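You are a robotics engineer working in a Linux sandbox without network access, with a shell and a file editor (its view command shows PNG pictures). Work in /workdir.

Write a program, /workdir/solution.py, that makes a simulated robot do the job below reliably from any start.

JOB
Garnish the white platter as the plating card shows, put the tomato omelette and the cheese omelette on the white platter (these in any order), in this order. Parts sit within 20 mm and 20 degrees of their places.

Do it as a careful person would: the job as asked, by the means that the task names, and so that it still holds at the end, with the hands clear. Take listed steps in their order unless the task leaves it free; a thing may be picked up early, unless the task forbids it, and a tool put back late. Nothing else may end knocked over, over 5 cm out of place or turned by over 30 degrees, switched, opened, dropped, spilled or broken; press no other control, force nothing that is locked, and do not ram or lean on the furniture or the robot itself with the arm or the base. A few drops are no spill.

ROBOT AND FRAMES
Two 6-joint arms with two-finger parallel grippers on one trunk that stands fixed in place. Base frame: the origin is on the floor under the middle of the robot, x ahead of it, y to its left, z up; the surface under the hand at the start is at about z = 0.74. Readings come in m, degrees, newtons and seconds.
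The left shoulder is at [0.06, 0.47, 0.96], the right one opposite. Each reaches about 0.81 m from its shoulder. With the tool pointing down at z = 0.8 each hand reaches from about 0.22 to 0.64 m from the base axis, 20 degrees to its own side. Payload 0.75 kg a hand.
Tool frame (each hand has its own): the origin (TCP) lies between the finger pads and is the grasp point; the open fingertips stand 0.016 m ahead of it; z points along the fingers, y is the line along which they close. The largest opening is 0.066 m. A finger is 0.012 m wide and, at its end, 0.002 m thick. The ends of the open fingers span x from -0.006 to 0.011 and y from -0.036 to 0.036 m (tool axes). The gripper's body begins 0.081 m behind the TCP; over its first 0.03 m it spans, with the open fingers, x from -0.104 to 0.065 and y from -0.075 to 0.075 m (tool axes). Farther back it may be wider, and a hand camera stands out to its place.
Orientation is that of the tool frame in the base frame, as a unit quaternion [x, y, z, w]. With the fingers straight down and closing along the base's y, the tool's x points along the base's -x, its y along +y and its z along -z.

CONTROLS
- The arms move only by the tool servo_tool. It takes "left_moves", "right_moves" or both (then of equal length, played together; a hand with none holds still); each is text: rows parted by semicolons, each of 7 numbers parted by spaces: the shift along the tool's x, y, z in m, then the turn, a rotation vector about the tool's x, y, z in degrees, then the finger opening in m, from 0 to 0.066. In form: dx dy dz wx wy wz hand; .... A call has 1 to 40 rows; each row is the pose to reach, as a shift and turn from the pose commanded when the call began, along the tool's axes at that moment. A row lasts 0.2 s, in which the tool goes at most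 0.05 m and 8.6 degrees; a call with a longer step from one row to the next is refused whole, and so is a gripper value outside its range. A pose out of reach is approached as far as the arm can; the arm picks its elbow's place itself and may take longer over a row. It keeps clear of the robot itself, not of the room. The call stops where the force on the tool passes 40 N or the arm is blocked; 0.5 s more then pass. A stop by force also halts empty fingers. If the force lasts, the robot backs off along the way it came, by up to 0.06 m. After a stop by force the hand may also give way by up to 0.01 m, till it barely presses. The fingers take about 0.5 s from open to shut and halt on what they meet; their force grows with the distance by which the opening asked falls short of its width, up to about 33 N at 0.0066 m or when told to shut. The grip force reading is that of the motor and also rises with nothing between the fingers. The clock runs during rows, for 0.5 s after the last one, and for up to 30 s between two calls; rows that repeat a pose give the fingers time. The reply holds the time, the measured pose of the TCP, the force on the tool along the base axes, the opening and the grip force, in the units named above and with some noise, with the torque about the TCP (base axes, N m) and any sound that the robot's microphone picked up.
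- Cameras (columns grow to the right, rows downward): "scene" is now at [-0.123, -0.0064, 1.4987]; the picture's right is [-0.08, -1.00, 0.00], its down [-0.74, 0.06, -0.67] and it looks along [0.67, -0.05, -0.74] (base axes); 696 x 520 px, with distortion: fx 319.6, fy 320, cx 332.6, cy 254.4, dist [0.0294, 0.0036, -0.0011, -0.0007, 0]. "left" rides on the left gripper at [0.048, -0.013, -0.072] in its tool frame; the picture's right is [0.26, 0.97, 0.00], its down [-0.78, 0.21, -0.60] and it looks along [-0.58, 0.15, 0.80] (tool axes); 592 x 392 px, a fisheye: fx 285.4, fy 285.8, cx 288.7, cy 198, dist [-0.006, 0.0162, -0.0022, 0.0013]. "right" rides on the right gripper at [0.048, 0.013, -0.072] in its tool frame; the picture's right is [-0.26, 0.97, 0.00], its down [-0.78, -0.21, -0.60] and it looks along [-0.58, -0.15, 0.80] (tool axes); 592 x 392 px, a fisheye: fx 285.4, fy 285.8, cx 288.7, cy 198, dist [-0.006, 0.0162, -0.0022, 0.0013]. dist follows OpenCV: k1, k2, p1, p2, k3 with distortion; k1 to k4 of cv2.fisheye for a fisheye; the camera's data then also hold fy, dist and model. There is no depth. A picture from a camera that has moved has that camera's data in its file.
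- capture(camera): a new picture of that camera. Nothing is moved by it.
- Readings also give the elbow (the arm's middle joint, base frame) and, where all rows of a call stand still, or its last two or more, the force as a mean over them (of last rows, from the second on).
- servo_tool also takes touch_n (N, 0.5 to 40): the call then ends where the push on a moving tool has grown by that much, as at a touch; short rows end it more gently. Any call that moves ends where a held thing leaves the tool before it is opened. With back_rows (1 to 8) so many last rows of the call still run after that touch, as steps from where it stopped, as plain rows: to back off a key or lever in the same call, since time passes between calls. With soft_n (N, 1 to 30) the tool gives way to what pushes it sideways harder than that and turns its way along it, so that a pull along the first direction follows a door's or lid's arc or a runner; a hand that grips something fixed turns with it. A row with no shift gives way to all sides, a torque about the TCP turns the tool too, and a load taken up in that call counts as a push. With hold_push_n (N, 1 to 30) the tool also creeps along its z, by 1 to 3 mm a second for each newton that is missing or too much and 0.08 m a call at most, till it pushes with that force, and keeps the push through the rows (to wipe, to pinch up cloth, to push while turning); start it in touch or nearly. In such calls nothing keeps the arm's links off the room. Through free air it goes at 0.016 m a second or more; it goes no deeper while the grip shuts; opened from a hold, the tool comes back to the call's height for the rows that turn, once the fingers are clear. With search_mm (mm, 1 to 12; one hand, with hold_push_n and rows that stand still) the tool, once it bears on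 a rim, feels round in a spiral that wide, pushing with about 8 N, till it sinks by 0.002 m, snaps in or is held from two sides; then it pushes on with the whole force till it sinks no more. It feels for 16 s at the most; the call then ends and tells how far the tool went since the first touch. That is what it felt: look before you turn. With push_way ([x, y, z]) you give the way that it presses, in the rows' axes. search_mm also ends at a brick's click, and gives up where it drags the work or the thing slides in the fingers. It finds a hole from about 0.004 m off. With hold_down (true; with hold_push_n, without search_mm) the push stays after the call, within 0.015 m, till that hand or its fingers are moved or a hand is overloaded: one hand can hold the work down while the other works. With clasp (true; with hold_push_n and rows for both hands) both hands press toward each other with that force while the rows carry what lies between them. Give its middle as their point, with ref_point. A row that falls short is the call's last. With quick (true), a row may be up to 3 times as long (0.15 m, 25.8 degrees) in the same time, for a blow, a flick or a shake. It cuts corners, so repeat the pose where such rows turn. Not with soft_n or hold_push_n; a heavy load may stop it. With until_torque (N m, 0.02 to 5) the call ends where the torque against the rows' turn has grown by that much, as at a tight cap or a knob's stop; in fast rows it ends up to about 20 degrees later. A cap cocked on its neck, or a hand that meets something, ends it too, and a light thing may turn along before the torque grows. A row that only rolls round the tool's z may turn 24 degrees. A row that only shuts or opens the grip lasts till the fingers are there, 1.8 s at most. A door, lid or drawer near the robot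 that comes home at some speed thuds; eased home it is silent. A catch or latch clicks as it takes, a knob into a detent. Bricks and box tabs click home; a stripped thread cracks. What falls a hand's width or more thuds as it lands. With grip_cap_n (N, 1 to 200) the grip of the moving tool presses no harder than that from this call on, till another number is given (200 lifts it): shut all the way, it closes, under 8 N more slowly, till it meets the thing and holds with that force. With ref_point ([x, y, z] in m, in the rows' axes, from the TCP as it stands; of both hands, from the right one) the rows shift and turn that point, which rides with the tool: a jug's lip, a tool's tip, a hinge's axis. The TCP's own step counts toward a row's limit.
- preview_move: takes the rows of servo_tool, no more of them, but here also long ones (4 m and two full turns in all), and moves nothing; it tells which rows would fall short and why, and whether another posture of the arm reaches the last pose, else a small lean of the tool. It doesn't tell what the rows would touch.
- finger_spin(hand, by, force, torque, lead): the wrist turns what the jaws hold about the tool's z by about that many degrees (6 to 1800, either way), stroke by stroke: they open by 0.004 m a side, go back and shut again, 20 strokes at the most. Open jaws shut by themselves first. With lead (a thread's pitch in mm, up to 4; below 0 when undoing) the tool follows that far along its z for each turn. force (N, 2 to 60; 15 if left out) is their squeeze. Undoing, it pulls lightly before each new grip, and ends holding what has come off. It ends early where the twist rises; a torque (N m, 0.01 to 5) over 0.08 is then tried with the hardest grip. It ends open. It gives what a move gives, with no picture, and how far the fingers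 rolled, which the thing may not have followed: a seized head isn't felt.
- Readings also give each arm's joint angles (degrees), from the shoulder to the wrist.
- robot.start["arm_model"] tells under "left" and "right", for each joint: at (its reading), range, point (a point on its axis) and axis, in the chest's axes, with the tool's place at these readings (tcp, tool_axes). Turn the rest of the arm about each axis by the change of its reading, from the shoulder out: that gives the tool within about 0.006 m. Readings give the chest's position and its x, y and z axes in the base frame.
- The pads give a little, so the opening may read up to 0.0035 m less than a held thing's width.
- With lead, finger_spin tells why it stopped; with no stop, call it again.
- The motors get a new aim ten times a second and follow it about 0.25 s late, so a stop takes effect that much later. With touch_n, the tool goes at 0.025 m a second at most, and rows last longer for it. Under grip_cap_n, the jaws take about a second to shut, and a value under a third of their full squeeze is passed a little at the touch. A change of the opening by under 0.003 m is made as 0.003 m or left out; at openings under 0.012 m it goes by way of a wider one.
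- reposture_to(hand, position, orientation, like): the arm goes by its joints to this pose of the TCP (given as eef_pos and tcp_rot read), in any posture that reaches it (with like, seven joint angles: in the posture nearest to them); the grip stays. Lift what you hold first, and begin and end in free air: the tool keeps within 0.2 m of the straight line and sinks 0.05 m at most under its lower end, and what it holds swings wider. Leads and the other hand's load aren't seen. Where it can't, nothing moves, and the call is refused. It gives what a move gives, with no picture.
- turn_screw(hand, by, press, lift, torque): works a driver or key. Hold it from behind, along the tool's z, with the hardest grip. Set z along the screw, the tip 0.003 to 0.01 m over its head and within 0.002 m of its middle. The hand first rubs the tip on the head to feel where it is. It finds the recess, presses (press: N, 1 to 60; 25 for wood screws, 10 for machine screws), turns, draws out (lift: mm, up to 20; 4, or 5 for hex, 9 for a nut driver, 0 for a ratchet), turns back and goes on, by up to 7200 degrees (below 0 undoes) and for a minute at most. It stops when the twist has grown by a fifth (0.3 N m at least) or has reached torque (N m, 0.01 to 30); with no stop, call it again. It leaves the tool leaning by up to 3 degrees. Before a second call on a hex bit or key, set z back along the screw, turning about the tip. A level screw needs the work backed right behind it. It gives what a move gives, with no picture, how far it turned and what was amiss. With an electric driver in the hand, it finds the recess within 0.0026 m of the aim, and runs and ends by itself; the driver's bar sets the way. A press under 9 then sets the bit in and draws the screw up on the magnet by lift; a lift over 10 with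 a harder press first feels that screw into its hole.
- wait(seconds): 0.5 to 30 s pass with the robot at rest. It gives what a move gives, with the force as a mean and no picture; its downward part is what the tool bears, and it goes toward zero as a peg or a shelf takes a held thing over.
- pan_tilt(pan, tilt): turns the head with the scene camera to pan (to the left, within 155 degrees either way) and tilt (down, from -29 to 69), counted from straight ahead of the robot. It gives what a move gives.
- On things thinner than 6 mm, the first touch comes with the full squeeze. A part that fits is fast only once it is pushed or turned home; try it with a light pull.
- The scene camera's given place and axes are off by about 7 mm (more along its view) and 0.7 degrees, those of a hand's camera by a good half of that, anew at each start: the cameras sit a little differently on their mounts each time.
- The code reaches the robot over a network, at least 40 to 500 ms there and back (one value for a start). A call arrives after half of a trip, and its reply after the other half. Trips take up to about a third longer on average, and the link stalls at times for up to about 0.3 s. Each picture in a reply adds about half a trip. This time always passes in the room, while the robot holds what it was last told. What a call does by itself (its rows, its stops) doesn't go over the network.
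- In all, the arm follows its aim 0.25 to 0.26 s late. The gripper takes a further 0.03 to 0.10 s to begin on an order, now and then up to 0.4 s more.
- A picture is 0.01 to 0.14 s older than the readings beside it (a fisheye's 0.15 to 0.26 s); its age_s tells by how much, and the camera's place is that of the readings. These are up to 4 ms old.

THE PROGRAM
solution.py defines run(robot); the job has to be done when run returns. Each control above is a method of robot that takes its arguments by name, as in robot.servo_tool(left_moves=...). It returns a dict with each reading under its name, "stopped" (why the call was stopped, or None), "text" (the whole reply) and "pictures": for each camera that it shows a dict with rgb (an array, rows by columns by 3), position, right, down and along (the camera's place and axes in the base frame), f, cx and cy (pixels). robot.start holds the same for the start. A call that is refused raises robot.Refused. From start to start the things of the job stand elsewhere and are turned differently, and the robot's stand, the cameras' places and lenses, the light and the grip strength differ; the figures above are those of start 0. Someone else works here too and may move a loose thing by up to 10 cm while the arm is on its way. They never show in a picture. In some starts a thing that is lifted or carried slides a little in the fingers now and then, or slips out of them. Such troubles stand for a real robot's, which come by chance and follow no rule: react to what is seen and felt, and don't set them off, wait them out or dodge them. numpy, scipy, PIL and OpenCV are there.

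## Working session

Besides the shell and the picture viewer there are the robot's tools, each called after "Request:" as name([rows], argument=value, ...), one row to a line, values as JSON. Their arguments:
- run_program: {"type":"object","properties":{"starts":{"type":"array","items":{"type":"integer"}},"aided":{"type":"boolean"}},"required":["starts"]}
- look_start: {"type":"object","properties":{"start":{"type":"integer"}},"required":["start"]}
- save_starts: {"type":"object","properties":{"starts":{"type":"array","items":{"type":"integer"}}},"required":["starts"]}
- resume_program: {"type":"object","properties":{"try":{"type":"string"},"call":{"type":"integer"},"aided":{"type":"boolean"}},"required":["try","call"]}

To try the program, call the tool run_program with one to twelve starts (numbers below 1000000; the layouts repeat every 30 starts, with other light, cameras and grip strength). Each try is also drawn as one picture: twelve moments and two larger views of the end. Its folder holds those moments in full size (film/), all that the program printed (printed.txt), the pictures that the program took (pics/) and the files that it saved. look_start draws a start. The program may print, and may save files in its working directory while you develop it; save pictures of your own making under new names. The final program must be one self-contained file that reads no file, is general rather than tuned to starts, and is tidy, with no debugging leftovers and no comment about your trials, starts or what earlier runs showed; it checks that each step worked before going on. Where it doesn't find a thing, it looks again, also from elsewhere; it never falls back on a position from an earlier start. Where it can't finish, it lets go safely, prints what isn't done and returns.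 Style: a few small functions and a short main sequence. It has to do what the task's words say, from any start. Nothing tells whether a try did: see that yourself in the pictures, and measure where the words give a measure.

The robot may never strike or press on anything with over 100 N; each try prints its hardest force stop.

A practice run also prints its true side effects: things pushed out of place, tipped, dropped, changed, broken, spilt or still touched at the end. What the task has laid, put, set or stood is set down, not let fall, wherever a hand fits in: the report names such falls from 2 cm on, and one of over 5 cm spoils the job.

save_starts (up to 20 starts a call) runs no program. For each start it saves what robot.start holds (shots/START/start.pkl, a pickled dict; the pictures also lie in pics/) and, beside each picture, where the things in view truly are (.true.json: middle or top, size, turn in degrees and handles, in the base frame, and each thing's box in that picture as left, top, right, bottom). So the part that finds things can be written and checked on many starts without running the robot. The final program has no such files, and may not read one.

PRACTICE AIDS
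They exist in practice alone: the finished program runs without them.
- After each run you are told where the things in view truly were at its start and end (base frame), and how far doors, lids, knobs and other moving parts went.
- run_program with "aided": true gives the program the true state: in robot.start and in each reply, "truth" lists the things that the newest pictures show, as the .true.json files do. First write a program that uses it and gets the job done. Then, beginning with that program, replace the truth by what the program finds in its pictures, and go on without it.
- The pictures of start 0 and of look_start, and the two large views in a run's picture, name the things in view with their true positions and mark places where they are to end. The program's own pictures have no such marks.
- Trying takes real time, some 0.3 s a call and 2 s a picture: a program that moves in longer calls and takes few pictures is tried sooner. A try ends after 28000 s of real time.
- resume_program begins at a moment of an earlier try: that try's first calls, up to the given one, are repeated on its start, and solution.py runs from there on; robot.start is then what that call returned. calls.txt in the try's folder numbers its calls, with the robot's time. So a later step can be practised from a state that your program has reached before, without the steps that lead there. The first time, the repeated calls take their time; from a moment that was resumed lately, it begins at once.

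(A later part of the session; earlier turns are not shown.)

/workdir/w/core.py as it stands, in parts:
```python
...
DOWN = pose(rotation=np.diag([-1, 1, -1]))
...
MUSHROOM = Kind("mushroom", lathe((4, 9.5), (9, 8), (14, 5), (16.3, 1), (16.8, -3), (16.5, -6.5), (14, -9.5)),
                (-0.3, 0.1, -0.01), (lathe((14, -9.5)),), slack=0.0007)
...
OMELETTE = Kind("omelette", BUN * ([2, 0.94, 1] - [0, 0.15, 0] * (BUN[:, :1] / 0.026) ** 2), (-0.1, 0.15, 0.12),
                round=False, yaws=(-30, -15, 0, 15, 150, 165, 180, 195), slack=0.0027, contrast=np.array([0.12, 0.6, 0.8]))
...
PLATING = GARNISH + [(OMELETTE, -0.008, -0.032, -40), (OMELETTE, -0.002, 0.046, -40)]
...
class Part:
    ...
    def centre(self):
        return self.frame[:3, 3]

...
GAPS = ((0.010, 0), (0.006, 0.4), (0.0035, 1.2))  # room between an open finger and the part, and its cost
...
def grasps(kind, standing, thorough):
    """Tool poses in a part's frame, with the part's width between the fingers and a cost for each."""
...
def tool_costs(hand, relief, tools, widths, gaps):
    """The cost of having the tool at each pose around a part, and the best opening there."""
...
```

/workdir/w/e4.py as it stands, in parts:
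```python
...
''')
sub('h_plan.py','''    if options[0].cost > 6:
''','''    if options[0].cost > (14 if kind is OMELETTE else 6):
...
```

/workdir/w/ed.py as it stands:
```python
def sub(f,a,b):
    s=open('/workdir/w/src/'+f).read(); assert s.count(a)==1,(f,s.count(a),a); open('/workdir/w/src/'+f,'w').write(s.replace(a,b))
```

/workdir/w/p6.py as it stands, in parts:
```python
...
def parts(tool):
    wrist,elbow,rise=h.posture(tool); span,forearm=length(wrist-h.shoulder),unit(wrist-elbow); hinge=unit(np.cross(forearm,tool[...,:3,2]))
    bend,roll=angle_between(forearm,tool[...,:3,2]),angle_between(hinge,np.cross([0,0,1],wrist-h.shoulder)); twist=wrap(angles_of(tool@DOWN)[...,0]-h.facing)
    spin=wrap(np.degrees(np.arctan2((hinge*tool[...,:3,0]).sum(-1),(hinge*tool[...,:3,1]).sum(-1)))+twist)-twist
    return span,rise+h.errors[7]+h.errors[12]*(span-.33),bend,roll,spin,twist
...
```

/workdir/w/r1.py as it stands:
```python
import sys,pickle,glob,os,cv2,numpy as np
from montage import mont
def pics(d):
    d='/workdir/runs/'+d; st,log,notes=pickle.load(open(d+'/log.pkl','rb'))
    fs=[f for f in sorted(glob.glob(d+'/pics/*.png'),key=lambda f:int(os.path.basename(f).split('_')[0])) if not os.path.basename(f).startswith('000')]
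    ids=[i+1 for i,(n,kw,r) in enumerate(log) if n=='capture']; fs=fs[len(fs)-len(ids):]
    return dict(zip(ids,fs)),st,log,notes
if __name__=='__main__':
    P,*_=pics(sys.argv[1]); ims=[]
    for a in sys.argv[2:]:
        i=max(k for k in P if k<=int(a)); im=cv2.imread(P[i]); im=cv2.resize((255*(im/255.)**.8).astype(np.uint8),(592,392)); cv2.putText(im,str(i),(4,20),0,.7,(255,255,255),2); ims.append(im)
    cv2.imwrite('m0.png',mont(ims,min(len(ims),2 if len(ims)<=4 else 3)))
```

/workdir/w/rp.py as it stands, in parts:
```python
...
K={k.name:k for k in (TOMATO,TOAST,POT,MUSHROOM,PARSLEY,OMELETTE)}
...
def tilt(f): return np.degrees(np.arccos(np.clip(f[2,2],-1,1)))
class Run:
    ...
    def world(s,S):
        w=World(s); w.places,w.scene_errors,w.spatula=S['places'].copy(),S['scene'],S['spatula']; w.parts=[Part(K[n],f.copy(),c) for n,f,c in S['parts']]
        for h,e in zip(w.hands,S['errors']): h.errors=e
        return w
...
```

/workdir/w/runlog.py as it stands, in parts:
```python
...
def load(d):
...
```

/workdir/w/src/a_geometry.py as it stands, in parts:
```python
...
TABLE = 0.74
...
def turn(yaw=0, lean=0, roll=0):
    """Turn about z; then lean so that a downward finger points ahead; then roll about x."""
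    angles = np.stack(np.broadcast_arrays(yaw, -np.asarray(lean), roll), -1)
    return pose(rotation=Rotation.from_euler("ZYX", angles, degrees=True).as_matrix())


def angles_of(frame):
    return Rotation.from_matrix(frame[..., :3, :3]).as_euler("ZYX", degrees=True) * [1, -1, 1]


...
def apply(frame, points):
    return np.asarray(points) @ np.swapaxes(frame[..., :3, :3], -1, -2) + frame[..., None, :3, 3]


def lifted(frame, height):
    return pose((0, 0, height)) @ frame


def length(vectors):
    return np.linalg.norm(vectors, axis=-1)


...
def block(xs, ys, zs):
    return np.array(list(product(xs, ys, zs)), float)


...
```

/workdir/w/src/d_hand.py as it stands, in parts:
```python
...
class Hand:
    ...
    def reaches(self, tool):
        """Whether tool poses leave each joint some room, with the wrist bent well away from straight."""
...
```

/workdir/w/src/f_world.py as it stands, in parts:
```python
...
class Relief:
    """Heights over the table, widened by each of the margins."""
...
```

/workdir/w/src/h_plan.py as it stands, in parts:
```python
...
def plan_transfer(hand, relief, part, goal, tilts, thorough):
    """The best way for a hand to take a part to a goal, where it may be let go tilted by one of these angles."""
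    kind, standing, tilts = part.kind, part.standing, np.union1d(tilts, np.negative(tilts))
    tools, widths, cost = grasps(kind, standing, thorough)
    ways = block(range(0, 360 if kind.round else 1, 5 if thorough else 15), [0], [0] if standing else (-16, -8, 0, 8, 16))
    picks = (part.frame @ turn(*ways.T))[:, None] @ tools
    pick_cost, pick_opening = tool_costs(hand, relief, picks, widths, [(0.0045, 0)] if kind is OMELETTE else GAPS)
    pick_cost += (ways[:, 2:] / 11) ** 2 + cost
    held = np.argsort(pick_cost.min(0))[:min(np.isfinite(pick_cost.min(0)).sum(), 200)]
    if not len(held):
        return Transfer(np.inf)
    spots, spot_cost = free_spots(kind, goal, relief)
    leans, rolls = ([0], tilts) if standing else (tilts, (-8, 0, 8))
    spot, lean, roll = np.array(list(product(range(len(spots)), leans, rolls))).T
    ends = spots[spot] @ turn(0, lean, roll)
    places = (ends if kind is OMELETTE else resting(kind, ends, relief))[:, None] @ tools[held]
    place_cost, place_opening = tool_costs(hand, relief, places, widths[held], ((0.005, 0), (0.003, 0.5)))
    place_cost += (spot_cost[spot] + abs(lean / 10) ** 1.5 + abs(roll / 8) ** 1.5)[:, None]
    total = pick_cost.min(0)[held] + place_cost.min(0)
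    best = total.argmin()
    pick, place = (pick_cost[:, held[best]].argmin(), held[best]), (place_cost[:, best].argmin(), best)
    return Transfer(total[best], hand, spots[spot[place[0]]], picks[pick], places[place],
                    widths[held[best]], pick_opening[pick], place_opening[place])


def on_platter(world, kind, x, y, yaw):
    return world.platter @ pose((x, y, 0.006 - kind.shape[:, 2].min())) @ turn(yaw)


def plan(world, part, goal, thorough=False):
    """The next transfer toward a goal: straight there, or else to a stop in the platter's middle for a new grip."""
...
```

```bash
cd /workdir/w && cat src/f_world.py | sed -n 1,85p; cat > t10.py <<'E'
from rp import *
R=Run('../runs/032_start311')
ns=[n for n in R.notes if n[0]=='plan' and n[1] in(325,401)]
for n in ns:
    w=R.world(n[3]); p=w.parts[n[5]]
    print(n[1],p.kind.name,p.centre.round(4),tilt(p.frame).round())
    rel=Relief(w,without=p)
    tools,widths,cost=grasps(p.kind,False,False)
    ways=block(range(0,360,15),[0],(-16,-8,0,8,16))
    picks=(p.frame@turn(*ways.T))[:,None]@tools
    for h in w.hands:
        c,o=tool_costs(h,rel,picks,widths,GAPS); print(h.side,np.isfinite(c).sum(),c.min(), 'reach',(h.reaches(picks)&(picks[...,2,2]<-.55)).sum(),h.errors.round(2)[6:])
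    print([ (q.kind.name,q.centre.round(3)) for q in w.parts if length(q.centre-p.centre)<.15])
E
python t10.py
```

```text
# ---------------------------------------------------------------- obstacles and free paths

CELL = 0.002
MARGINS = (0, 0.002, 0.006, 0.012)
CEILING = 1.08  # fingertips at this height pass over everything on the table


def hand_points(opening):
    """Points on the lower side of the fingers, and of the rail, the cameras and the wrist."""
    share = np.array([0, 0.08, 0.16, 0.28, 0.45, 0.7, 1])[:, None, None]
    finger = (FINGER[:4] + share * (FINGER[4:8] - FINGER[:4])).reshape(-1, 3)
    finger = np.vstack([finger, (finger[0::4] + finger[3::4]) / 2, FINGER[8:]]) + [0, opening / 2, 0]
    body = [block((-0.035, 0, 0.03), np.linspace(-0.076, 0.076, 9), (-0.078, -0.105)),
            block((0.045, 0.066), (-0.025, 0, 0.025), (-0.069, -0.09)),
            block((-0.11, -0.085, -0.06), (-0.026, 0, 0.026), (-0.09, -0.135)),
            block((-0.04, 0.04), (-0.04, 0.04), (-0.15, -0.23))]
    return np.vstack([finger, finger * [1, -1, 1]]), np.vstack(body)


class Relief:
    """Heights over the table, widened by each of the margins."""

    def __init__(self, world, without=None, bare=False):
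        grid = table_grid(CELL, TABLE)
        heights = np.full(grid.shape[:2], TABLE, np.float32)
        heights[grid[..., 0] < 0.19] = 0.85
        heights[grid[..., 1] > 0.5] = 1.0
        heights[grid[..., 1] < -0.66] = 1.3
        for frame, points in [(world.board, BOARD)] + ([] if bare else world.solids(without)):
            points = apply(frame, points)
            heights = np.maximum(heights, paint(np.zeros_like(heights), points, CELL, points[:, 2].max()))
        for frame, profile in world.slopes():
            heights = np.maximum(heights, TABLE + profile(*np.moveaxis(apply(np.linalg.inv(frame), grid), -1, 0)[:2]))
        disks = [cv2.getStructuringElement(cv2.MORPH_ELLIPSE, (2 * round(margin / CELL) + 1,) * 2) for margin in MARGINS]
        self.grid, self.heights = grid, heights.astype(np.float32)
        self.maps = np.dstack([cv2.dilate(heights, disk) for disk in disks])

    def overlap(self, points):
        """For each margin, how far a set of points must rise to be clear."""
        cells = np.clip(np.round((points[..., :2] - CORNER) / CELL).astype(int), 0, np.array(self.maps.shape[:2]) - 1)
        return (self.maps[cells[..., 0], cells[..., 1]] - points[..., 2:]).max(-2)


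def platter_profile(x, y):
    beyond = np.stack([abs(x) - 0.08, abs(y) - 0.12], -1)
    edge = length(np.maximum(beyond, 0)) - 0.0455
    return np.where(edge < 0, np.interp(edge, [-0.02, -0.004], [0.006, 0.017]), 0)


def card_profile(x, y):
    return np.where((abs(y) < 0.211) & (x > -0.002), np.interp(x, [0, 0.15, 0.45], [0.004, 0.265, 0.3]), 0)


def iron_profile(x, y):
    """The hot plate with its two wells and its handle, and the open lid behind it."""
    lengthwise, crosswise = 0.86 * x + 0.51 * (abs(y) - 0.0515), 0.86 * (abs(y) - 0.0515) - 0.51 * x
    inside = 0.077 - np.hypot(lengthwise, abs(crosswise) + 0.043)
    height = np.interp(x, [0.06, 0.062, 0.076, 0.135], [0.05, 0.06, 0.06, 0.29]) - np.clip(1.2 * inside, 0, 0.016)
    return np.where((abs(y) < 0.107) & (x > -0.155) & (x < 0.18), height, 0)


class World:
    """What is known of the table."""

    def __init__(self, robot):
        self.robot, self.hands = robot, [Hand(robot, "left"), Hand(robot, "right")]
        self.places = np.zeros((len(LANDMARKS), 3))
        self.spatula, self.parts, self.failed_spots = None, [], []
        self.surveys, self.touched = 0, False

    platter = property(lambda self: on_table(*self.places[0]))
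    board = property(lambda self: on_table(*self.places[1]))
    card = property(lambda self: on_table(*self.places[2]))
    iron = property(lambda self: on_table(*self.places[3]))

    def solids(self, without=None):
        spatula = [] if self.spatula is None else [(self.spatula, piece) for piece in SPATULA]
        return spatula + [(part.frame, part.kind.shape) for part in self.parts if part is not without]

    def slopes(self):
        return [(self.platter, platter_profile), (self.card, card_profile), (self.iron, iron_profile)]


def park(hand):
325 mushroom [ 0.6822 -0.3382  0.7467] 0.0Traceback (most recent call last):
  File "/workdir/w/t10.py", line 12, in <module>
    c,o=tool_costs(h,rel,picks,widths,GAPS); print(h.side,np.isfinite(c).sum(),c.min(), 'reach',(h.reaches(picks)&(picks[...,2,2]<-.55)).sum(),h.errors.round(2)[6:])
                                                                                                 ~~~~~~~~~^^^^^^^
  File "/workdir/w/core.py", line 341, in reaches
    twist = wrap(angles_of(tool @ DOWN)[..., 0] - self.facing)
                 ~~~~~~~~~^^^^^^^^^^^^^
  File "/workdir/w/core.py", line 39, in angles_of
    return Rotation.from_matrix(frame[..., :3, :3]).as_euler("ZYX", degrees=True) * [1, -1, 1]
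           ~~~~~~~~~~~~~~~~~~~~^^^^^^^^^^^^^^^^^^^^
  File "scipy/spatial/transform/_rotation.pyx", line 1128, in scipy.spatial.transform._rotation.Rotation.from_matrix
ValueError: Expected `matrix` to have shape (3, 3) or (N, 3, 3), got (120, 165, 3, 3)
```

```bash
cd /workdir/w && cat > t10.py <<'E'
from rp import *
R=Run('../runs/032_start311')
ns=[n for n in R.notes if n[0]=='plan' and n[1] in(325,401)]
for n in ns:
    w=R.world(n[3]); p=w.parts[n[5]]
    print(n[1],p.kind.name,p.centre.round(4),tilt(p.frame).round())
    rel=Relief(w,without=p)
    tools,widths,cost=grasps(p.kind,False,False)
    ways=block(range(0,360,15),[0],(-16,-8,0,8,16))
    picks=(p.frame@turn(*ways.T))[:,None]@tools
    for h in w.hands[1:]:
        c,o=tool_costs(h,rel,picks,widths,GAPS); print(h.side,np.isfinite(c).sum(),c.min(), 'reach',(h.reaches(picks.reshape(-1,4,4))&(picks.reshape(-1,4,4)[...,2,2]<-.55)).sum(),h.errors.round(2)[6:])
    print([ (q.kind.name,q.centre.round(3)) for q in w.parts if length(q.centre-p.centre)<.15])
    print('min z of shape',apply(p.frame,p.kind.shape)[:,2].min())
E
python t10.py; sed -n 140,200p src/g_find.py
```

```text
325 mushroom [ 0.6822 -0.3382  0.7467] 0.0
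right 0 inf reach 1213 [ 2.05  0.11 -0.2  -2.86 -1.86  4.08  0.96 -3.69]
[('mushroom', array([ 0.626, -0.444,  0.748])), ('mushroom', array([ 0.682, -0.338,  0.747]))]
min z of shape 0.7372432825040509
325 mushroom [ 0.6822 -0.3382  0.7467] 0.0
right 0 inf reach 1213 [ 2.05  0.11 -0.2  -2.86 -1.86  4.08  0.96 -3.69]
[('mushroom', array([ 0.626, -0.444,  0.748])), ('mushroom', array([ 0.682, -0.338,  0.747]))]
min z of shape 0.7372432825040509
401 mushroom [ 0.6822 -0.3365  0.749 ] 0.0
right 10 1.725531966293082 reach 1237 [ 2.13  0.05 -0.06 -2.94 -2.12  4.18  1.21 -4.73]
[('mushroom', array([ 0.682, -0.336,  0.749]))]
min z of shape 0.7395361126437946


def locate(kind, guess, views, ground):
    """The pose near a guess that fits the views best: lying flat, or else leaning, on edge or overturned."""
    views, yaw = best_views(views, guess[:3, 3]), angles_of(guess)[0]
    if not views:
        return Part(kind, guess)
    radius = 0.015 if kind is OMELETTE else 0.012 + length(kind.shape).max()
    nearby = ground.heights[length(ground.grid[..., :2] - guess[:2, 3]) < radius]
    low, rise = nearby.min(), min(np.ptp(nearby), 0.016) * (kind is not OMELETTE)
    scale = max(view.magnification(guess[:3, 3]) for view in views) / 1000

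    def best_fit(turns, tilt):
        starts = [pose((*guess[:2, 3], low - apply(each, kind.shape)[:, 2].min())) @ each for each in turns]
        if kind.contrast is None:
            starts, reaches = sweep(kind, starts, views, rise)[:5], np.array([3, 2, 1, 0])
        else:
            starts, reaches = [lifted(start, rise / 2) for start in starts], np.array([14, 10, 7, 5, 4])
        spread, reaches = [0.01, 0.01, 0.002 + rise / 4, tilt, tilt, 15], np.round(2 + scale * reaches)
        return max((fit_part(kind, start, views, spread, reaches) for start in starts), key=lambda part: part.score)

    def leaning(*tilts):
        ways = block(range(0, 360, 30), tilts, [0] if kind.round else (-10, 0, 10))
        return [turn(way, tilt) @ turn(yaw + spin - way) for way, tilt, spin in ways]

    fits = [(0, best_fit(turn(yaw + np.arange(0, 360 if kind is TOAST else 1, 10)), 0.01))]
    if kind in (TOMATO, TOAST, MUSHROOM):
        fits.append((0.08, best_fit(turn(np.arange(0, 360, 10), 0, -90), 3)))
    if kind.contrast is None and rise > 0.002:
        fits.append((0.05, best_fit(leaning(15, 30, 45), 12)))
    if kind is PARSLEY:
        fits.append((0.05, best_fit(turn(np.arange(0, 360, 60), 45), 10)))
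    if kind is MUSHROOM:
        overturned = [best_fit(turn([0], 180), 0.01)] + ([best_fit(leaning(125, 140, 155), 6)] if rise > 0.002 else [])
        fits += [(0.23 - crispness(part, views), part) for part in overturned]
    return max(fits, key=lambda fit: fit[1].score - fit[0])[1]


def find_parts(world, views):
    """Look for the spatula and for as many parts of each kind as the card needs."""
    chart = Chart(world, views)
    score, yaw = chart.match(SPATULA, (0, 0.35, 0.35), range(-30, 31))
    cell = np.unravel_index(score.argmax(), score.shape)
    world.spatula = on_table(*chart.grid[cell][:2], yaw[cell]) if score[cell] > 0.25 else None
    world.parts = []
    ground = Relief(world)
    for kind in (POT, PARSLEY, TOMATO, OMELETTE, TOAST, MUSHROOM):
        needed, found = sum(step[0] is kind for step in PLATING), []
        for guess, likeness in chart.candidates(kind, [part.centre for part in world.parts], needed + 4):
            if sum(worth > 1.05 for worth, _ in found) < needed and likeness > 0.1:
                part = locate(kind, guess, views[1:], ground)
                others = world.parts + [other for _, other in found]
                if part.score > 0.3 and all(length(part.centre - other.centre) > 0.025 for other in others):
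                    found.append((part.score + likeness, part))
        world.parts += [part for _, part in sorted(found, key=lambda pair: -pair[0])[:needed]]
```

```bash
cd /workdir/w && grep -n -A3 "^def lifted" src/*.py && python - <<'E'
from ed import sub
sub('h_plan.py', '''    pick_cost, pick_opening = tool_costs(hand, relief, picks, widths, [(0.0045, 0)] if kind is OMELETTE else GAPS)
''', '''    sunk = max(TABLE - apply(part.frame, kind.shape)[:, 2].min(), 0) * thorough  # the table is seen as low as the part
    gaps = [(0.0045, 0)] if kind is OMELETTE else GAPS
    pick_cost, pick_opening = tool_costs(hand, relief, lifted(picks, sunk), widths, gaps)
''')
E
./build.sh dev_tail.py; cat > t10.py <<'E'
from rp import *
import glob
R=Run('../runs/032_start311')
n=[n for n in R.notes if n[0]=='plan' and n[1]==325][0]
w=R.world(n[3]); p=w.parts[n[5]]
for step in PLATING:
    if step[0] is MUSHROOM:
        t=plan(w,p,on_platter(w,*step)); print(step[1:],t.cost,None if t.pick is None else (t.pick[:3,3].round(4),angles_of(t.pick@DOWN).round()))
import pickle
S=[]
for d in sorted(glob.glob('../runs/0[23]*')):
    try: st,log,notes=pickle.load(open(d+'/log.pkl','rb'))
    except Exception: continue
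    for n in notes:
        if n[0]=='pick_up' and n[5] is not None:
            k,f,c=n[3]['parts'][n[5]]; low=apply(f,K[k].shape)[:,2].min()-TABLE
            if low<0.004 and tilt(f)<3: S.append((low*1000,length(f[:2,3]-[.06,-.47])))
S=np.array(S); print(len(S),np.percentile(S[:,0],[0,2,10,50,90,98,100]).round(1), 'far',np.percentile(S[S[:,1]>.58,0],[0,10,50,90,100]).round(1))
E
python t10.py; grep -l "NONE" ../runs/0[23]*/trace.txt
```

```text
src/a_geometry.py:51:def lifted(frame, height):
src/a_geometry.py-52-    return pose((0, 0, height)) @ frame
src/a_geometry.py-53-
src/a_geometry.py-54-
(0.0155, -0.117, 0) inf None
(-0.0315, -0.117, 0) 2.994871307320523 (array([ 0.6791, -0.3414,  0.7575]), array([46., 32.,  0.]))
(-0.0785, -0.117, 0) 3.0156220838638976 (array([ 0.6791, -0.3414,  0.7575]), array([46., 32.,  0.]))
263 [-3.4 -2.9 -1.7 -0.1  1.7  2.6  3.8] far [-3.4 -2.1 -0.6  1.6  3.8]
../runs/023_start75/trace.txt
../runs/023_start81/trace.txt
../runs/025_start174/trace.txt
../runs/032_start311/trace.txt
```

Request:
run_program(starts=[321,322,323,324,325,326,327,328,329,304], aided=true)

```text
start 321: the program ran to its end; ended at 904 s after 562 calls; force stops 0; side effects: none; picture: runs/033_start321/film.png
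truly, at the start (base frame, m): white platter middle [0.407, -0.08, 0.748], turned -90.0 degrees; tomato slice middle [0.498, -0.29, 0.758], turned -24.0 degrees; tomato slice middle [0.28, -0.386, 0.753], turned 154.0 degrees; tomato slice middle [0.475, -0.569, 0.746], turned 71.0 degrees; tomato slice middle [0.564, -0.528, 0.746], turned 68.0 degrees; grilled mushroom middle [0.414, -0.343, 0.762], turned -11.0 degrees; grilled mushroom middle [0.483, -0.458, 0.762], turned -62.0 degrees; grilled mushroom middle [0.411, -0.524, 0.75], turned 68.0 degrees; toast triangle middle [0.318, -0.484, 0.754], turned -143.0 degrees; toast triangle middle [0.588, -0.296, 0.759], turned 105.0 degrees; blue relish pot middle [0.67, -0.418, 0.753], turned -103.0 degrees; parsley tuft middle [0.573, -0.195, 0.757], turned 29.0 degrees; tomato omelette middle [0.455, 0.296, 0.787]; white platter top [0.407, -0.08, 0.746], turned -90.0 degrees; cheese omelette middle [0.455, 0.193, 0.788]; green garnish board middle [0.454, -0.372, 0.746], turned -91.0 degrees
truly, at the end (base frame, m): white platter middle [0.407, -0.08, 0.748], turned -90.0 degrees; tomato slice middle [0.482, 0.035, 0.752], turned -32.0 degrees; tomato slice middle [0.432, 0.034, 0.752], turned -161.0 degrees; tomato slice middle [0.332, 0.034, 0.752], turned 97.0 degrees; tomato slice middle [0.379, 0.033, 0.752], turned 81.0 degrees; grilled mushroom middle [0.424, -0.196, 0.756], turned -10.0 degrees; grilled mushroom middle [0.377, -0.196, 0.756], turned -62.0 degrees; grilled mushroom middle [0.328, -0.197, 0.756], turned 67.0 degrees; toast triangle middle [0.485, -0.123, 0.753], turned 90.0 degrees; toast triangle middle [0.484, -0.041, 0.753], turned 90.0 degrees; blue relish pot middle [0.476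, -0.192, 0.759], turned -93.0 degrees; parsley tuft middle [0.322, -0.08, 0.757], turned 88.0 degrees; tomato omelette middle [0.404, -0.034, 0.757]; white platter top [0.407, -0.08, 0.746], turned -90.0 degrees; cheese omelette middle [0.401, -0.116, 0.758]; stoneware mixing bowl middle [0.42, 0.65, 0.945], turned 90.0 degrees
truly, parts that move: omelette iron lid turns from 0 (shut) to 104 (open) degrees: 104 at the start, 104 to 104 on the way, 104 at the end
The platter is ready.
calls 562 {'survey': 3, 'pick_up': 14, 'put_down': 14} 710s 353 MB

start 322: the program ran to its end; ended at 869 s after 509 calls; force stops 0; side effects: none; picture: runs/033_start322/film.png
truly, at the start (base frame, m): white platter middle [0.415, -0.053, 0.748], turned -89.0 degrees; tomato slice middle [0.686, -0.46, 0.746], turned -18.0 degrees; tomato slice middle [0.293, -0.537, 0.746], turned 135.0 degrees; tomato slice middle [0.547, -0.419, 0.758], turned -161.0 degrees; tomato slice middle [0.297, -0.348, 0.758], turned 74.0 degrees; grilled mushroom middle [0.593, -0.181, 0.755], turned 73.0 degrees; grilled mushroom middle [0.591, -0.53, 0.75], turned -122.0 degrees; grilled mushroom middle [0.53, -0.525, 0.75], turned -28.0 degrees; toast triangle middle [0.467, -0.374, 0.759], turned -91.0 degrees; toast triangle middle [0.423, -0.506, 0.747], turned -126.0 degrees; blue relish pot middle [0.665, -0.366, 0.753], turned -155.0 degrees; parsley tuft middle [0.351, -0.42, 0.763], turned -160.0 degrees; tomato omelette middle [0.455, 0.296, 0.787]; white platter top [0.415, -0.053, 0.746], turned -89.0 degrees; cheese omelette middle [0.455, 0.193, 0.788]; green garnish board middle [0.442, -0.357, 0.746], turned -84.0 degrees
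truly, at the end (base frame, m): white platter middle [0.415, -0.053, 0.748], turned -89.0 degrees; tomato slice middle [0.387, 0.059, 0.752], turned -6.0 degrees; tomato slice middle [0.337, 0.056, 0.752], turned 121.0 degrees; tomato slice middle [0.438, 0.059, 0.752], turned -156.0 degrees; tomato slice middle [0.489, 0.062, 0.752], turned 28.0 degrees; grilled mushroom middle [0.432, -0.171, 0.756], turned 9.0 degrees; grilled mushroom middle [0.337, -0.174, 0.756], turned -111.0 degrees; grilled mushroom middle [0.385, -0.171, 0.756], turned -29.0 degrees; toast triangle middle [0.494, -0.013, 0.753], turned 90.0 degrees; toast triangle middle [0.496, -0.092, 0.753], turned 90.0 degrees; blue relish pot middle [0.487, -0.165, 0.759], turned -137.0 degrees; parsley tuft middle [0.329, -0.056, 0.757], turned -174.0 degrees; tomato omelette middle [0.409, -0.009, 0.757]; white platter top [0.415, -0.053, 0.746], turned -89.0 degrees; cheese omelette middle [0.406, -0.087, 0.757]; green garnish board middle [0.442, -0.357, 0.746], turned -84.0 degrees
truly, parts that move: omelette iron lid turns from 0 (shut) to 104 (open) degrees: 104 at the start, 104 to 104 on the way, 104 at the end
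The platter is ready.
calls 509 {'survey': 3, 'pick_up': 13, 'put_down': 13} 662s 306 MB

start 323: the program ran to its end; ended at 859 s after 520 calls; force stops 0; side effects: none; picture: runs/033_start323/film.png
truly, at the start (base frame, m): white platter middle [0.418, -0.07, 0.748], turned -90.0 degrees; tomato slice middle [0.314, -0.293, 0.758], turned 54.0 degrees; tomato slice middle [0.498, -0.55, 0.746], turned -118.0 degrees; tomato slice middle [0.299, -0.41, 0.758], turned -125.0 degrees; tomato slice middle [0.555, -0.323, 0.758], turned 3.0 degrees; grilled mushroom middle [0.413, -0.525, 0.75], turned 129.0 degrees; grilled mushroom middle [0.373, -0.42, 0.762], turned -102.0 degrees; grilled mushroom middle [0.306, -0.498, 0.75], turned -7.0 degrees; toast triangle middle [0.577, -0.52, 0.747], turned -102.0 degrees; toast triangle middle [0.597, -0.204, 0.751], turned -104.0 degrees; blue relish pot middle [0.656, -0.356, 0.753], turned 64.0 degrees; parsley tuft middle [0.612, -0.441, 0.763], turned -16.0 degrees; tomato omelette middle [0.455, 0.297, 0.787]; white platter top [0.418, -0.07, 0.746], turned -90.0 degrees; cheese omelette middle [0.455, 0.193, 0.788]; green garnish board middle [0.455, -0.375, 0.746], turned -90.0 degrees
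truly, at the end (base frame, m): white platter middle [0.418, -0.07, 0.748], turned -90.0 degrees; tomato slice middle [0.444, 0.044, 0.752], turned 102.0 degrees; tomato slice middle [0.343, 0.042, 0.752], turned -114.0 degrees; tomato slice middle [0.393, 0.043, 0.752], turned -168.0 degrees; tomato slice middle [0.492, 0.044, 0.752], turned -6.0 degrees; grilled mushroom middle [0.339, -0.188, 0.756], turned 112.0 degrees; grilled mushroom middle [0.437, -0.186, 0.756], turned -103.0 degrees; grilled mushroom middle [0.388, -0.187, 0.756], turned -72.0 degrees; toast triangle middle [0.496, -0.112, 0.753], turned 90.0 degrees; toast triangle middle [0.497, -0.031, 0.753], turned 90.0 degrees; blue relish pot middle [0.488, -0.182, 0.759], turned 64.0 degrees; parsley tuft middle [0.331, -0.073, 0.757], turned -26.0 degrees; tomato omelette middle [0.415, -0.026, 0.757]; white platter top [0.418, -0.07, 0.746], turned -90.0 degrees; cheese omelette middle [0.409, -0.104, 0.757]; stoneware mixing bowl middle [0.42, 0.65, 0.945], turned 90.0 degrees
truly, parts that move: omelette iron lid turns from 0 (shut) to 104 (open) degrees: 104 at the start, 104 to 104 on the way, 104 at the end
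The platter is ready.
calls 520 {'survey': 3, 'pick_up': 13, 'put_down': 13} 653s 347 MB

start 324: the program ran to its end; ended at 1454 s after 726 calls; force stops 0; side effects: none; picture: runs/033_start324/film.png
truly, at the start (base frame, m): white platter middle [0.502, -0.06, 0.748], turned -86.0 degrees; tomato slice middle [0.527, -0.303, 0.758], turned 65.0 degrees; tomato slice middle [0.473, -0.445, 0.758], turned 129.0 degrees; tomato slice middle [0.401, -0.445, 0.758], turned 13.0 degrees; tomato slice middle [0.619, -0.297, 0.758], turned 38.0 degrees; grilled mushroom middle [0.426, -0.241, 0.753], turned -1.0 degrees; grilled mushroom middle [0.421, -0.531, 0.75], turned 160.0 degrees; grilled mushroom middle [0.409, -0.333, 0.762], turned 55.0 degrees; toast triangle middle [0.497, -0.53, 0.747], turned 111.0 degrees; toast triangle middle [0.623, -0.376, 0.759], turned 171.0 degrees; blue relish pot middle [0.658, -0.51, 0.753], turned 96.0 degrees; parsley tuft middle [0.741, -0.457, 0.751], turned -166.0 degrees; tomato omelette middle [0.555, 0.296, 0.787]; white platter top [0.502, -0.06, 0.746], turned -86.0 degrees; cheese omelette middle [0.555, 0.193, 0.788]; green garnish board middle [0.555, -0.375, 0.746], turned -90.0 degrees
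truly, at the end (base frame, m): white platter middle [0.504, -0.058, 0.748], turned -85.0 degrees; tomato slice middle [0.523, 0.059, 0.752], turned 60.0 degrees; tomato slice middle [0.473, 0.056, 0.752], turned 152.0 degrees; tomato slice middle [0.422, 0.051, 0.752], turned 21.0 degrees; tomato slice middle [0.573, 0.062, 0.752], turned 28.0 degrees; grilled mushroom middle [0.526, -0.174, 0.756], turned 28.0 degrees; grilled mushroom middle [0.437, -0.179, 0.756], turned 162.0 degrees; grilled mushroom middle [0.484, -0.176, 0.756], turned 70.0 degrees; toast triangle middle [0.588, -0.091, 0.753], turned 93.0 degrees; toast triangle middle [0.581, -0.015, 0.753], turned 82.0 degrees; blue relish pot middle [0.584, -0.164, 0.759], turned 84.0 degrees; parsley tuft middle [0.421, -0.064, 0.757], turned -146.0 degrees; tomato omelette middle [0.498, -0.014, 0.757]; white platter top [0.504, -0.058, 0.746], turned -85.0 degrees; cheese omelette middle [0.497, -0.09, 0.758]; stoneware mixing bowl middle [0.52, 0.65, 0.945], turned 90.0 degrees
truly, parts that move: omelette iron lid turns from 0 (shut) to 104 (open) degrees: 104 at the start, 104 to 104 on the way, 104 at the end
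The platter is ready.
calls 726 {'survey': 5, 'pick_up': 18, 'put_down': 18} 943s 296 MB

start 325: the program ran to its end; ended at 1023 s after 490 calls; force stops 0; side effects: none; picture: runs/033_start325/film.png
truly, at the start (base frame, m): white platter middle [0.402, -0.046, 0.748], turned -88.0 degrees; tomato slice middle [0.406, -0.308, 0.758], turned -126.0 degrees; tomato slice middle [0.463, -0.409, 0.758], turned 60.0 degrees; tomato slice middle [0.433, -0.54, 0.746], turned 130.0 degrees; tomato slice middle [0.34, -0.431, 0.758], turned 167.0 degrees; grilled mushroom middle [0.271, -0.347, 0.75], turned 83.0 degrees; grilled mushroom middle [0.547, -0.514, 0.75], turned -59.0 degrees; grilled mushroom middle [0.331, -0.509, 0.75], turned -77.0 degrees; toast triangle middle [0.476, -0.304, 0.759], turned -87.0 degrees; toast triangle middle [0.549, -0.377, 0.759], turned -17.0 degrees; blue relish pot middle [0.651, -0.419, 0.753], turned 1.0 degrees; parsley tuft middle [0.656, -0.361, 0.751], turned 96.0 degrees; tomato omelette middle [0.455, 0.296, 0.787]; white platter top [0.402, -0.046, 0.746], turned -88.0 degrees; cheese omelette middle [0.455, 0.193, 0.788]; green garnish board middle [0.455, -0.375, 0.746], turned -90.0 degrees
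truly, at the end (base frame, m): white platter middle [0.402, -0.046, 0.748], turned -88.0 degrees; tomato slice middle [0.473, 0.07, 0.752], turned -54.0 degrees; tomato slice middle [0.422, 0.068, 0.752], turned 63.0 degrees; tomato slice middle [0.322, 0.061, 0.752], turned 136.0 degrees; tomato slice middle [0.375, 0.063, 0.752], turned 138.0 degrees; grilled mushroom middle [0.421, -0.163, 0.756], turned 97.0 degrees; grilled mushroom middle [0.328, -0.164, 0.756], turned -104.0 degrees; grilled mushroom middle [0.375, -0.164, 0.756], turned -121.0 degrees; toast triangle middle [0.479, -0.003, 0.753], turned 90.0 degrees; toast triangle middle [0.482, -0.083, 0.753], turned 91.0 degrees; blue relish pot middle [0.477, -0.157, 0.759], turned 1.0 degrees; parsley tuft middle [0.317, -0.049, 0.757], turned 86.0 degrees; tomato omelette middle [0.398, -0.001, 0.757]; white platter top [0.402, -0.046, 0.746], turned -88.0 degrees; cheese omelette middle [0.393, -0.078, 0.757]; stoneware mixing bowl middle [0.42, 0.65, 0.945], turned 90.0 degrees
truly, parts that move: omelette iron lid turns from 0 (shut) to 104 (open) degrees: 104 at the start, 104 to 104 on the way, 104 at the end
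The platter is ready.
calls 490 {'survey': 3, 'pick_up': 13, 'put_down': 13} 722s 348 MB

start 326: the program ran to its end; ended at 829 s after 505 calls; force stops 0; side effects: none; picture: runs/033_start326/film.png
truly, at the start (base frame, m): white platter middle [0.396, -0.074, 0.748], turned -91.0 degrees; tomato slice middle [0.386, -0.306, 0.758], turned -14.0 degrees; tomato slice middle [0.544, -0.437, 0.758], turned -107.0 degrees; tomato slice middle [0.35, -0.401, 0.758], turned 115.0 degrees; tomato slice middle [0.31, -0.554, 0.746], turned 46.0 degrees; grilled mushroom middle [0.406, -0.465, 0.762], turned 19.0 degrees; grilled mushroom middle [0.458, -0.511, 0.75], turned -2.0 degrees; grilled mushroom middle [0.479, -0.405, 0.762], turned 132.0 degrees; toast triangle middle [0.475, -0.33, 0.759], turned -82.0 degrees; toast triangle middle [0.552, -0.335, 0.759], turned 177.0 degrees; blue relish pot middle [0.624, -0.476, 0.761], turned 100.0 degrees; parsley tuft middle [0.681, -0.401, 0.751], turned -167.0 degrees; tomato omelette middle [0.455, 0.296, 0.787]; white platter top [0.396, -0.074, 0.746], turned -91.0 degrees; cheese omelette middle [0.455, 0.193, 0.788]; green garnish board middle [0.455, -0.375, 0.746], turned -90.0 degrees
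truly, at the end (base frame, m): white platter middle [0.395, -0.074, 0.748], turned -91.0 degrees; tomato slice middle [0.472, 0.039, 0.752], turned 44.0 degrees; tomato slice middle [0.372, 0.04, 0.752], turned -100.0 degrees; tomato slice middle [0.422, 0.04, 0.752], turned 85.0 degrees; tomato slice middle [0.321, 0.039, 0.752], turned 33.0 degrees; grilled mushroom middle [0.362, -0.191, 0.756], turned 22.0 degrees; grilled mushroom middle [0.314, -0.191, 0.756], turned -34.0 degrees; grilled mushroom middle [0.411, -0.19, 0.756], turned 135.0 degrees; toast triangle middle [0.474, -0.036, 0.753], turned 88.0 degrees; toast triangle middle [0.474, -0.115, 0.753], turned 88.0 degrees; blue relish pot middle [0.465, -0.188, 0.759], turned 103.0 degrees; parsley tuft middle [0.31, -0.072, 0.757], turned 177.0 degrees; tomato omelette middle [0.394, -0.028, 0.757]; white platter top [0.395, -0.074, 0.746], turned -91.0 degrees; cheese omelette middle [0.387, -0.107, 0.757]; stoneware mixing bowl middle [0.42, 0.65, 0.945], turned 90.0 degrees
truly, parts that move: omelette iron lid turns from 0 (shut) to 104 (open) degrees: 104 at the start, 104 to 104 on the way, 104 at the end
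The platter is ready.
calls 505 {'survey': 3, 'pick_up': 13, 'put_down': 13} 624s 325 MB

start 327: the program ran to its end; ended at 904 s after 520 calls; force stops 0; side effects: none; picture: runs/033_start327/film.png
truly, at the start (base frame, m): white platter middle [0.406, -0.062, 0.748], turned -87.0 degrees; tomato slice middle [0.331, -0.275, 0.758], turned -92.0 degrees; tomato slice middle [0.359, -0.451, 0.758], turned -80.0 degrees; tomato slice middle [0.491, -0.525, 0.746], turned 156.0 degrees; tomato slice middle [0.32, -0.35, 0.758], turned -86.0 degrees; grilled mushroom middle [0.649, -0.348, 0.75], turned 163.0 degrees; grilled mushroom middle [0.299, -0.54, 0.75], turned 118.0 degrees; grilled mushroom middle [0.588, -0.241, 0.75], turned 92.0 degrees; toast triangle middle [0.469, -0.417, 0.759], turned -40.0 degrees; toast triangle middle [0.627, -0.506, 0.751], turned -86.0 degrees; blue relish pot middle [0.569, -0.314, 0.765], turned -164.0 degrees; parsley tuft middle [0.577, -0.417, 0.763], turned 179.0 degrees; tomato omelette middle [0.455, 0.296, 0.787]; white platter top [0.406, -0.062, 0.746], turned -87.0 degrees; cheese omelette middle [0.455, 0.193, 0.788]; green garnish board middle [0.455, -0.375, 0.746], turned -90.0 degrees
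truly, at the end (base frame, m): white platter middle [0.406, -0.062, 0.748], turned -87.0 degrees; tomato slice middle [0.478, 0.06, 0.752], turned -29.0 degrees; tomato slice middle [0.376, 0.053, 0.752], turned -95.0 degrees; tomato slice middle [0.325, 0.049, 0.752], turned 153.0 degrees; tomato slice middle [0.426, 0.057, 0.752], turned -28.0 degrees; grilled mushroom middle [0.378, -0.177, 0.756], turned 111.0 degrees; grilled mushroom middle [0.333, -0.181, 0.756], turned 123.0 degrees; grilled mushroom middle [0.427, -0.178, 0.756], turned 51.0 degrees; toast triangle middle [0.483, -0.016, 0.753], turned 92.0 degrees; toast triangle middle [0.486, -0.1, 0.753], turned 92.0 degrees; blue relish pot middle [0.482, -0.168, 0.759], turned -176.0 degrees; parsley tuft middle [0.322, -0.067, 0.757], turned 164.0 degrees; tomato omelette middle [0.401, -0.017, 0.757]; white platter top [0.406, -0.062, 0.746], turned -87.0 degrees; cheese omelette middle [0.401, -0.096, 0.757]; stoneware mixing bowl middle [0.42, 0.65, 0.945], turned 90.0 degrees
truly, parts that move: omelette iron lid turns from 0 (shut) to 104 (open) degrees: 104 at the start, 104 to 104 on the way, 104 at the end
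The platter is ready.
calls 520 {'survey': 3, 'pick_up': 13, 'put_down': 13} 677s 346 MB

start 328: the program ran to its end; ended at 1049 s after 552 calls; force stops 0; side effects: none; picture: runs/033_start328/film.png
truly, at the start (base frame, m): white platter middle [0.408, -0.058, 0.748], turned -86.0 degrees; tomato slice middle [0.357, -0.277, 0.758], turned -110.0 degrees; tomato slice middle [0.285, -0.404, 0.754], turned 166.0 degrees; tomato slice middle [0.306, -0.498, 0.753], turned -41.0 degrees; tomato slice middle [0.435, -0.42, 0.758], turned 17.0 degrees; grilled mushroom middle [0.515, -0.525, 0.75], turned 127.0 degrees; grilled mushroom middle [0.391, -0.515, 0.75], turned 132.0 degrees; grilled mushroom middle [0.527, -0.406, 0.762], turned 140.0 degrees; toast triangle middle [0.474, -0.281, 0.759], turned -168.0 degrees; toast triangle middle [0.603, -0.358, 0.759], turned 177.0 degrees; blue relish pot middle [0.603, -0.492, 0.761], turned -24.0 degrees; parsley tuft middle [0.606, -0.424, 0.763], turned 104.0 degrees; tomato omelette middle [0.455, 0.296, 0.787]; white platter top [0.408, -0.058, 0.746], turned -86.0 degrees; cheese omelette middle [0.455, 0.193, 0.788]; green garnish board middle [0.455, -0.375, 0.746], turned -90.0 degrees
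truly, at the end (base frame, m): white platter middle [0.408, -0.056, 0.748], turned -86.0 degrees; tomato slice middle [0.477, 0.064, 0.752], turned -35.0 degrees; tomato slice middle [0.378, 0.055, 0.752], turned 164.0 degrees; tomato slice middle [0.327, 0.048, 0.752], turned -59.0 degrees; tomato slice middle [0.427, 0.056, 0.752], turned -1.0 degrees; grilled mushroom middle [0.337, -0.178, 0.756], turned 130.0 degrees; grilled mushroom middle [0.385, -0.176, 0.756], turned 91.0 degrees; grilled mushroom middle [0.433, -0.173, 0.756], turned 126.0 degrees; toast triangle middle [0.485, -0.012, 0.753], turned 93.0 degrees; toast triangle middle [0.49, -0.093, 0.753], turned 93.0 degrees; blue relish pot middle [0.485, -0.165, 0.759], turned -91.0 degrees; parsley tuft middle [0.324, -0.062, 0.757], turned 102.0 degrees; tomato omelette middle [0.403, -0.013, 0.757]; white platter top [0.408, -0.056, 0.746], turned -86.0 degrees; cheese omelette middle [0.399, -0.088, 0.757]; stoneware mixing bowl middle [0.42, 0.65, 0.945], turned 90.0 degrees
truly, parts that move: omelette iron lid turns from 0 (shut) to 104 (open) degrees: 104 at the start, 104 to 104 on the way, 104 at the end
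The platter is ready.
calls 552 {'survey': 4, 'pick_up': 13, 'put_down': 13} 775s 354 MB

start 329: the program ran to its end; ended at 966 s after 529 calls; force stops 0; side effects: none; picture: runs/033_start329/film.png
truly, at the start (base frame, m): white platter middle [0.457, -0.055, 0.748], turned -94.0 degrees; tomato slice middle [0.332, -0.414, 0.753], turned 4.0 degrees; tomato slice middle [0.422, -0.373, 0.758], turned 133.0 degrees; tomato slice middle [0.386, -0.484, 0.756], turned -68.0 degrees; tomato slice middle [0.614, -0.543, 0.746], turned 104.0 degrees; grilled mushroom middle [0.64, -0.146, 0.762], turned -91.0 degrees; grilled mushroom middle [0.537, -0.238, 0.752], turned 171.0 degrees; grilled mushroom middle [0.531, -0.497, 0.75], turned -163.0 degrees; toast triangle middle [0.549, -0.328, 0.759], turned -169.0 degrees; toast triangle middle [0.701, -0.416, 0.747], turned 86.0 degrees; blue relish pot middle [0.578, -0.43, 0.765], turned 176.0 degrees; parsley tuft middle [0.648, -0.299, 0.763], turned -70.0 degrees; tomato omelette middle [0.505, 0.297, 0.787]; white platter top [0.457, -0.055, 0.746], turned -94.0 degrees; cheese omelette middle [0.505, 0.193, 0.788]; green garnish board middle [0.505, -0.375, 0.746], turned -90.0 degrees
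truly, at the end (base frame, m): white platter middle [0.458, -0.054, 0.748], turned -94.0 degrees; tomato slice middle [0.489, 0.056, 0.752], turned -62.0 degrees; tomato slice middle [0.54, 0.055, 0.752], turned 104.0 degrees; tomato slice middle [0.44, 0.057, 0.752], turned 44.0 degrees; tomato slice middle [0.389, 0.062, 0.752], turned 118.0 degrees; grilled mushroom middle [0.415, -0.171, 0.756], turned 178.0 degrees; grilled mushroom middle [0.464, -0.173, 0.756], turned 72.0 degrees; grilled mushroom middle [0.37, -0.167, 0.756], turned 133.0 degrees; toast triangle middle [0.539, -0.022, 0.753], turned 86.0 degrees; toast triangle middle [0.535, -0.101, 0.753], turned 87.0 degrees; blue relish pot middle [0.522, -0.172, 0.759], turned 170.0 degrees; parsley tuft middle [0.374, -0.049, 0.757], turned -93.0 degrees; tomato omelette middle [0.459, -0.011, 0.757]; white platter top [0.458, -0.054, 0.746], turned -94.0 degrees; cheese omelette middle [0.446, -0.088, 0.757]; stoneware mixing bowl middle [0.47, 0.65, 0.945], turned 90.0 degrees
truly, parts that move: omelette iron lid turns from 0 (shut) to 104 (open) degrees: 104 at the start, 104 to 104 on the way, 104 at the end
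The platter is ready.
calls 529 {'survey': 3, 'pick_up': 14, 'put_down': 14} 740s 319 MB

start 304: the program ran to its end; ended at 1184 s after 666 calls; force stops 0; side effects: none; picture: runs/033_start304/film.png
truly, at the start (base frame, m): white platter middle [0.398, -0.075, 0.748], turned -91.0 degrees; tomato slice middle [0.445, -0.355, 0.758], turned -118.0 degrees; tomato slice middle [0.377, -0.551, 0.746], turned 141.0 degrees; tomato slice middle [0.326, -0.365, 0.758], turned -83.0 degrees; tomato slice middle [0.471, -0.541, 0.746], turned -138.0 degrees; grilled mushroom middle [0.524, -0.429, 0.762], turned 105.0 degrees; grilled mushroom middle [0.374, -0.293, 0.762], turned 25.0 degrees; grilled mushroom middle [0.594, -0.234, 0.75], turned -101.0 degrees; toast triangle middle [0.513, -0.3, 0.759], turned 98.0 degrees; toast triangle middle [0.566, -0.148, 0.759], turned -96.0 degrees; blue relish pot middle [0.644, -0.476, 0.753], turned -13.0 degrees; parsley tuft middle [0.666, -0.396, 0.751], turned -87.0 degrees; tomato omelette middle [0.455, 0.296, 0.787]; white platter top [0.398, -0.075, 0.746], turned -91.0 degrees; cheese omelette middle [0.455, 0.193, 0.788]; green garnish board middle [0.455, -0.375, 0.746], turned -90.0 degrees
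truly, at the end (base frame, m): white platter middle [0.398, -0.073, 0.748], turned -90.0 degrees; tomato slice middle [0.474, 0.04, 0.752], turned -135.0 degrees; tomato slice middle [0.323, 0.036, 0.752], turned 158.0 degrees; tomato slice middle [0.426, 0.039, 0.752], turned -19.0 degrees; tomato slice middle [0.374, 0.037, 0.752], turned -121.0 degrees; grilled mushroom middle [0.316, -0.191, 0.756], turned 107.0 degrees; grilled mushroom middle [0.412, -0.19, 0.756], turned 28.0 degrees; grilled mushroom middle [0.362, -0.193, 0.756], turned -128.0 degrees; toast triangle middle [0.477, -0.117, 0.753], turned 89.0 degrees; toast triangle middle [0.477, -0.039, 0.753], turned 90.0 degrees; blue relish pot middle [0.466, -0.186, 0.759], turned -32.0 degrees; parsley tuft middle [0.313, -0.075, 0.757], turned 177.0 degrees; tomato omelette middle [0.393, -0.028, 0.757]; white platter top [0.398, -0.073, 0.746], turned -90.0 degrees; cheese omelette middle [0.384, -0.105, 0.757]; stoneware mixing bowl middle [0.42, 0.65, 0.945], turned 90.0 degrees
truly, parts that move: omelette iron lid turns from 0 (shut) to 104 (open) degrees: 104 at the start, 104 to 104 on the way, 104 at the end
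The platter is ready.
calls 666 {'survey': 4, 'pick_up': 17, 'put_down': 17} 871s 466 MB
```

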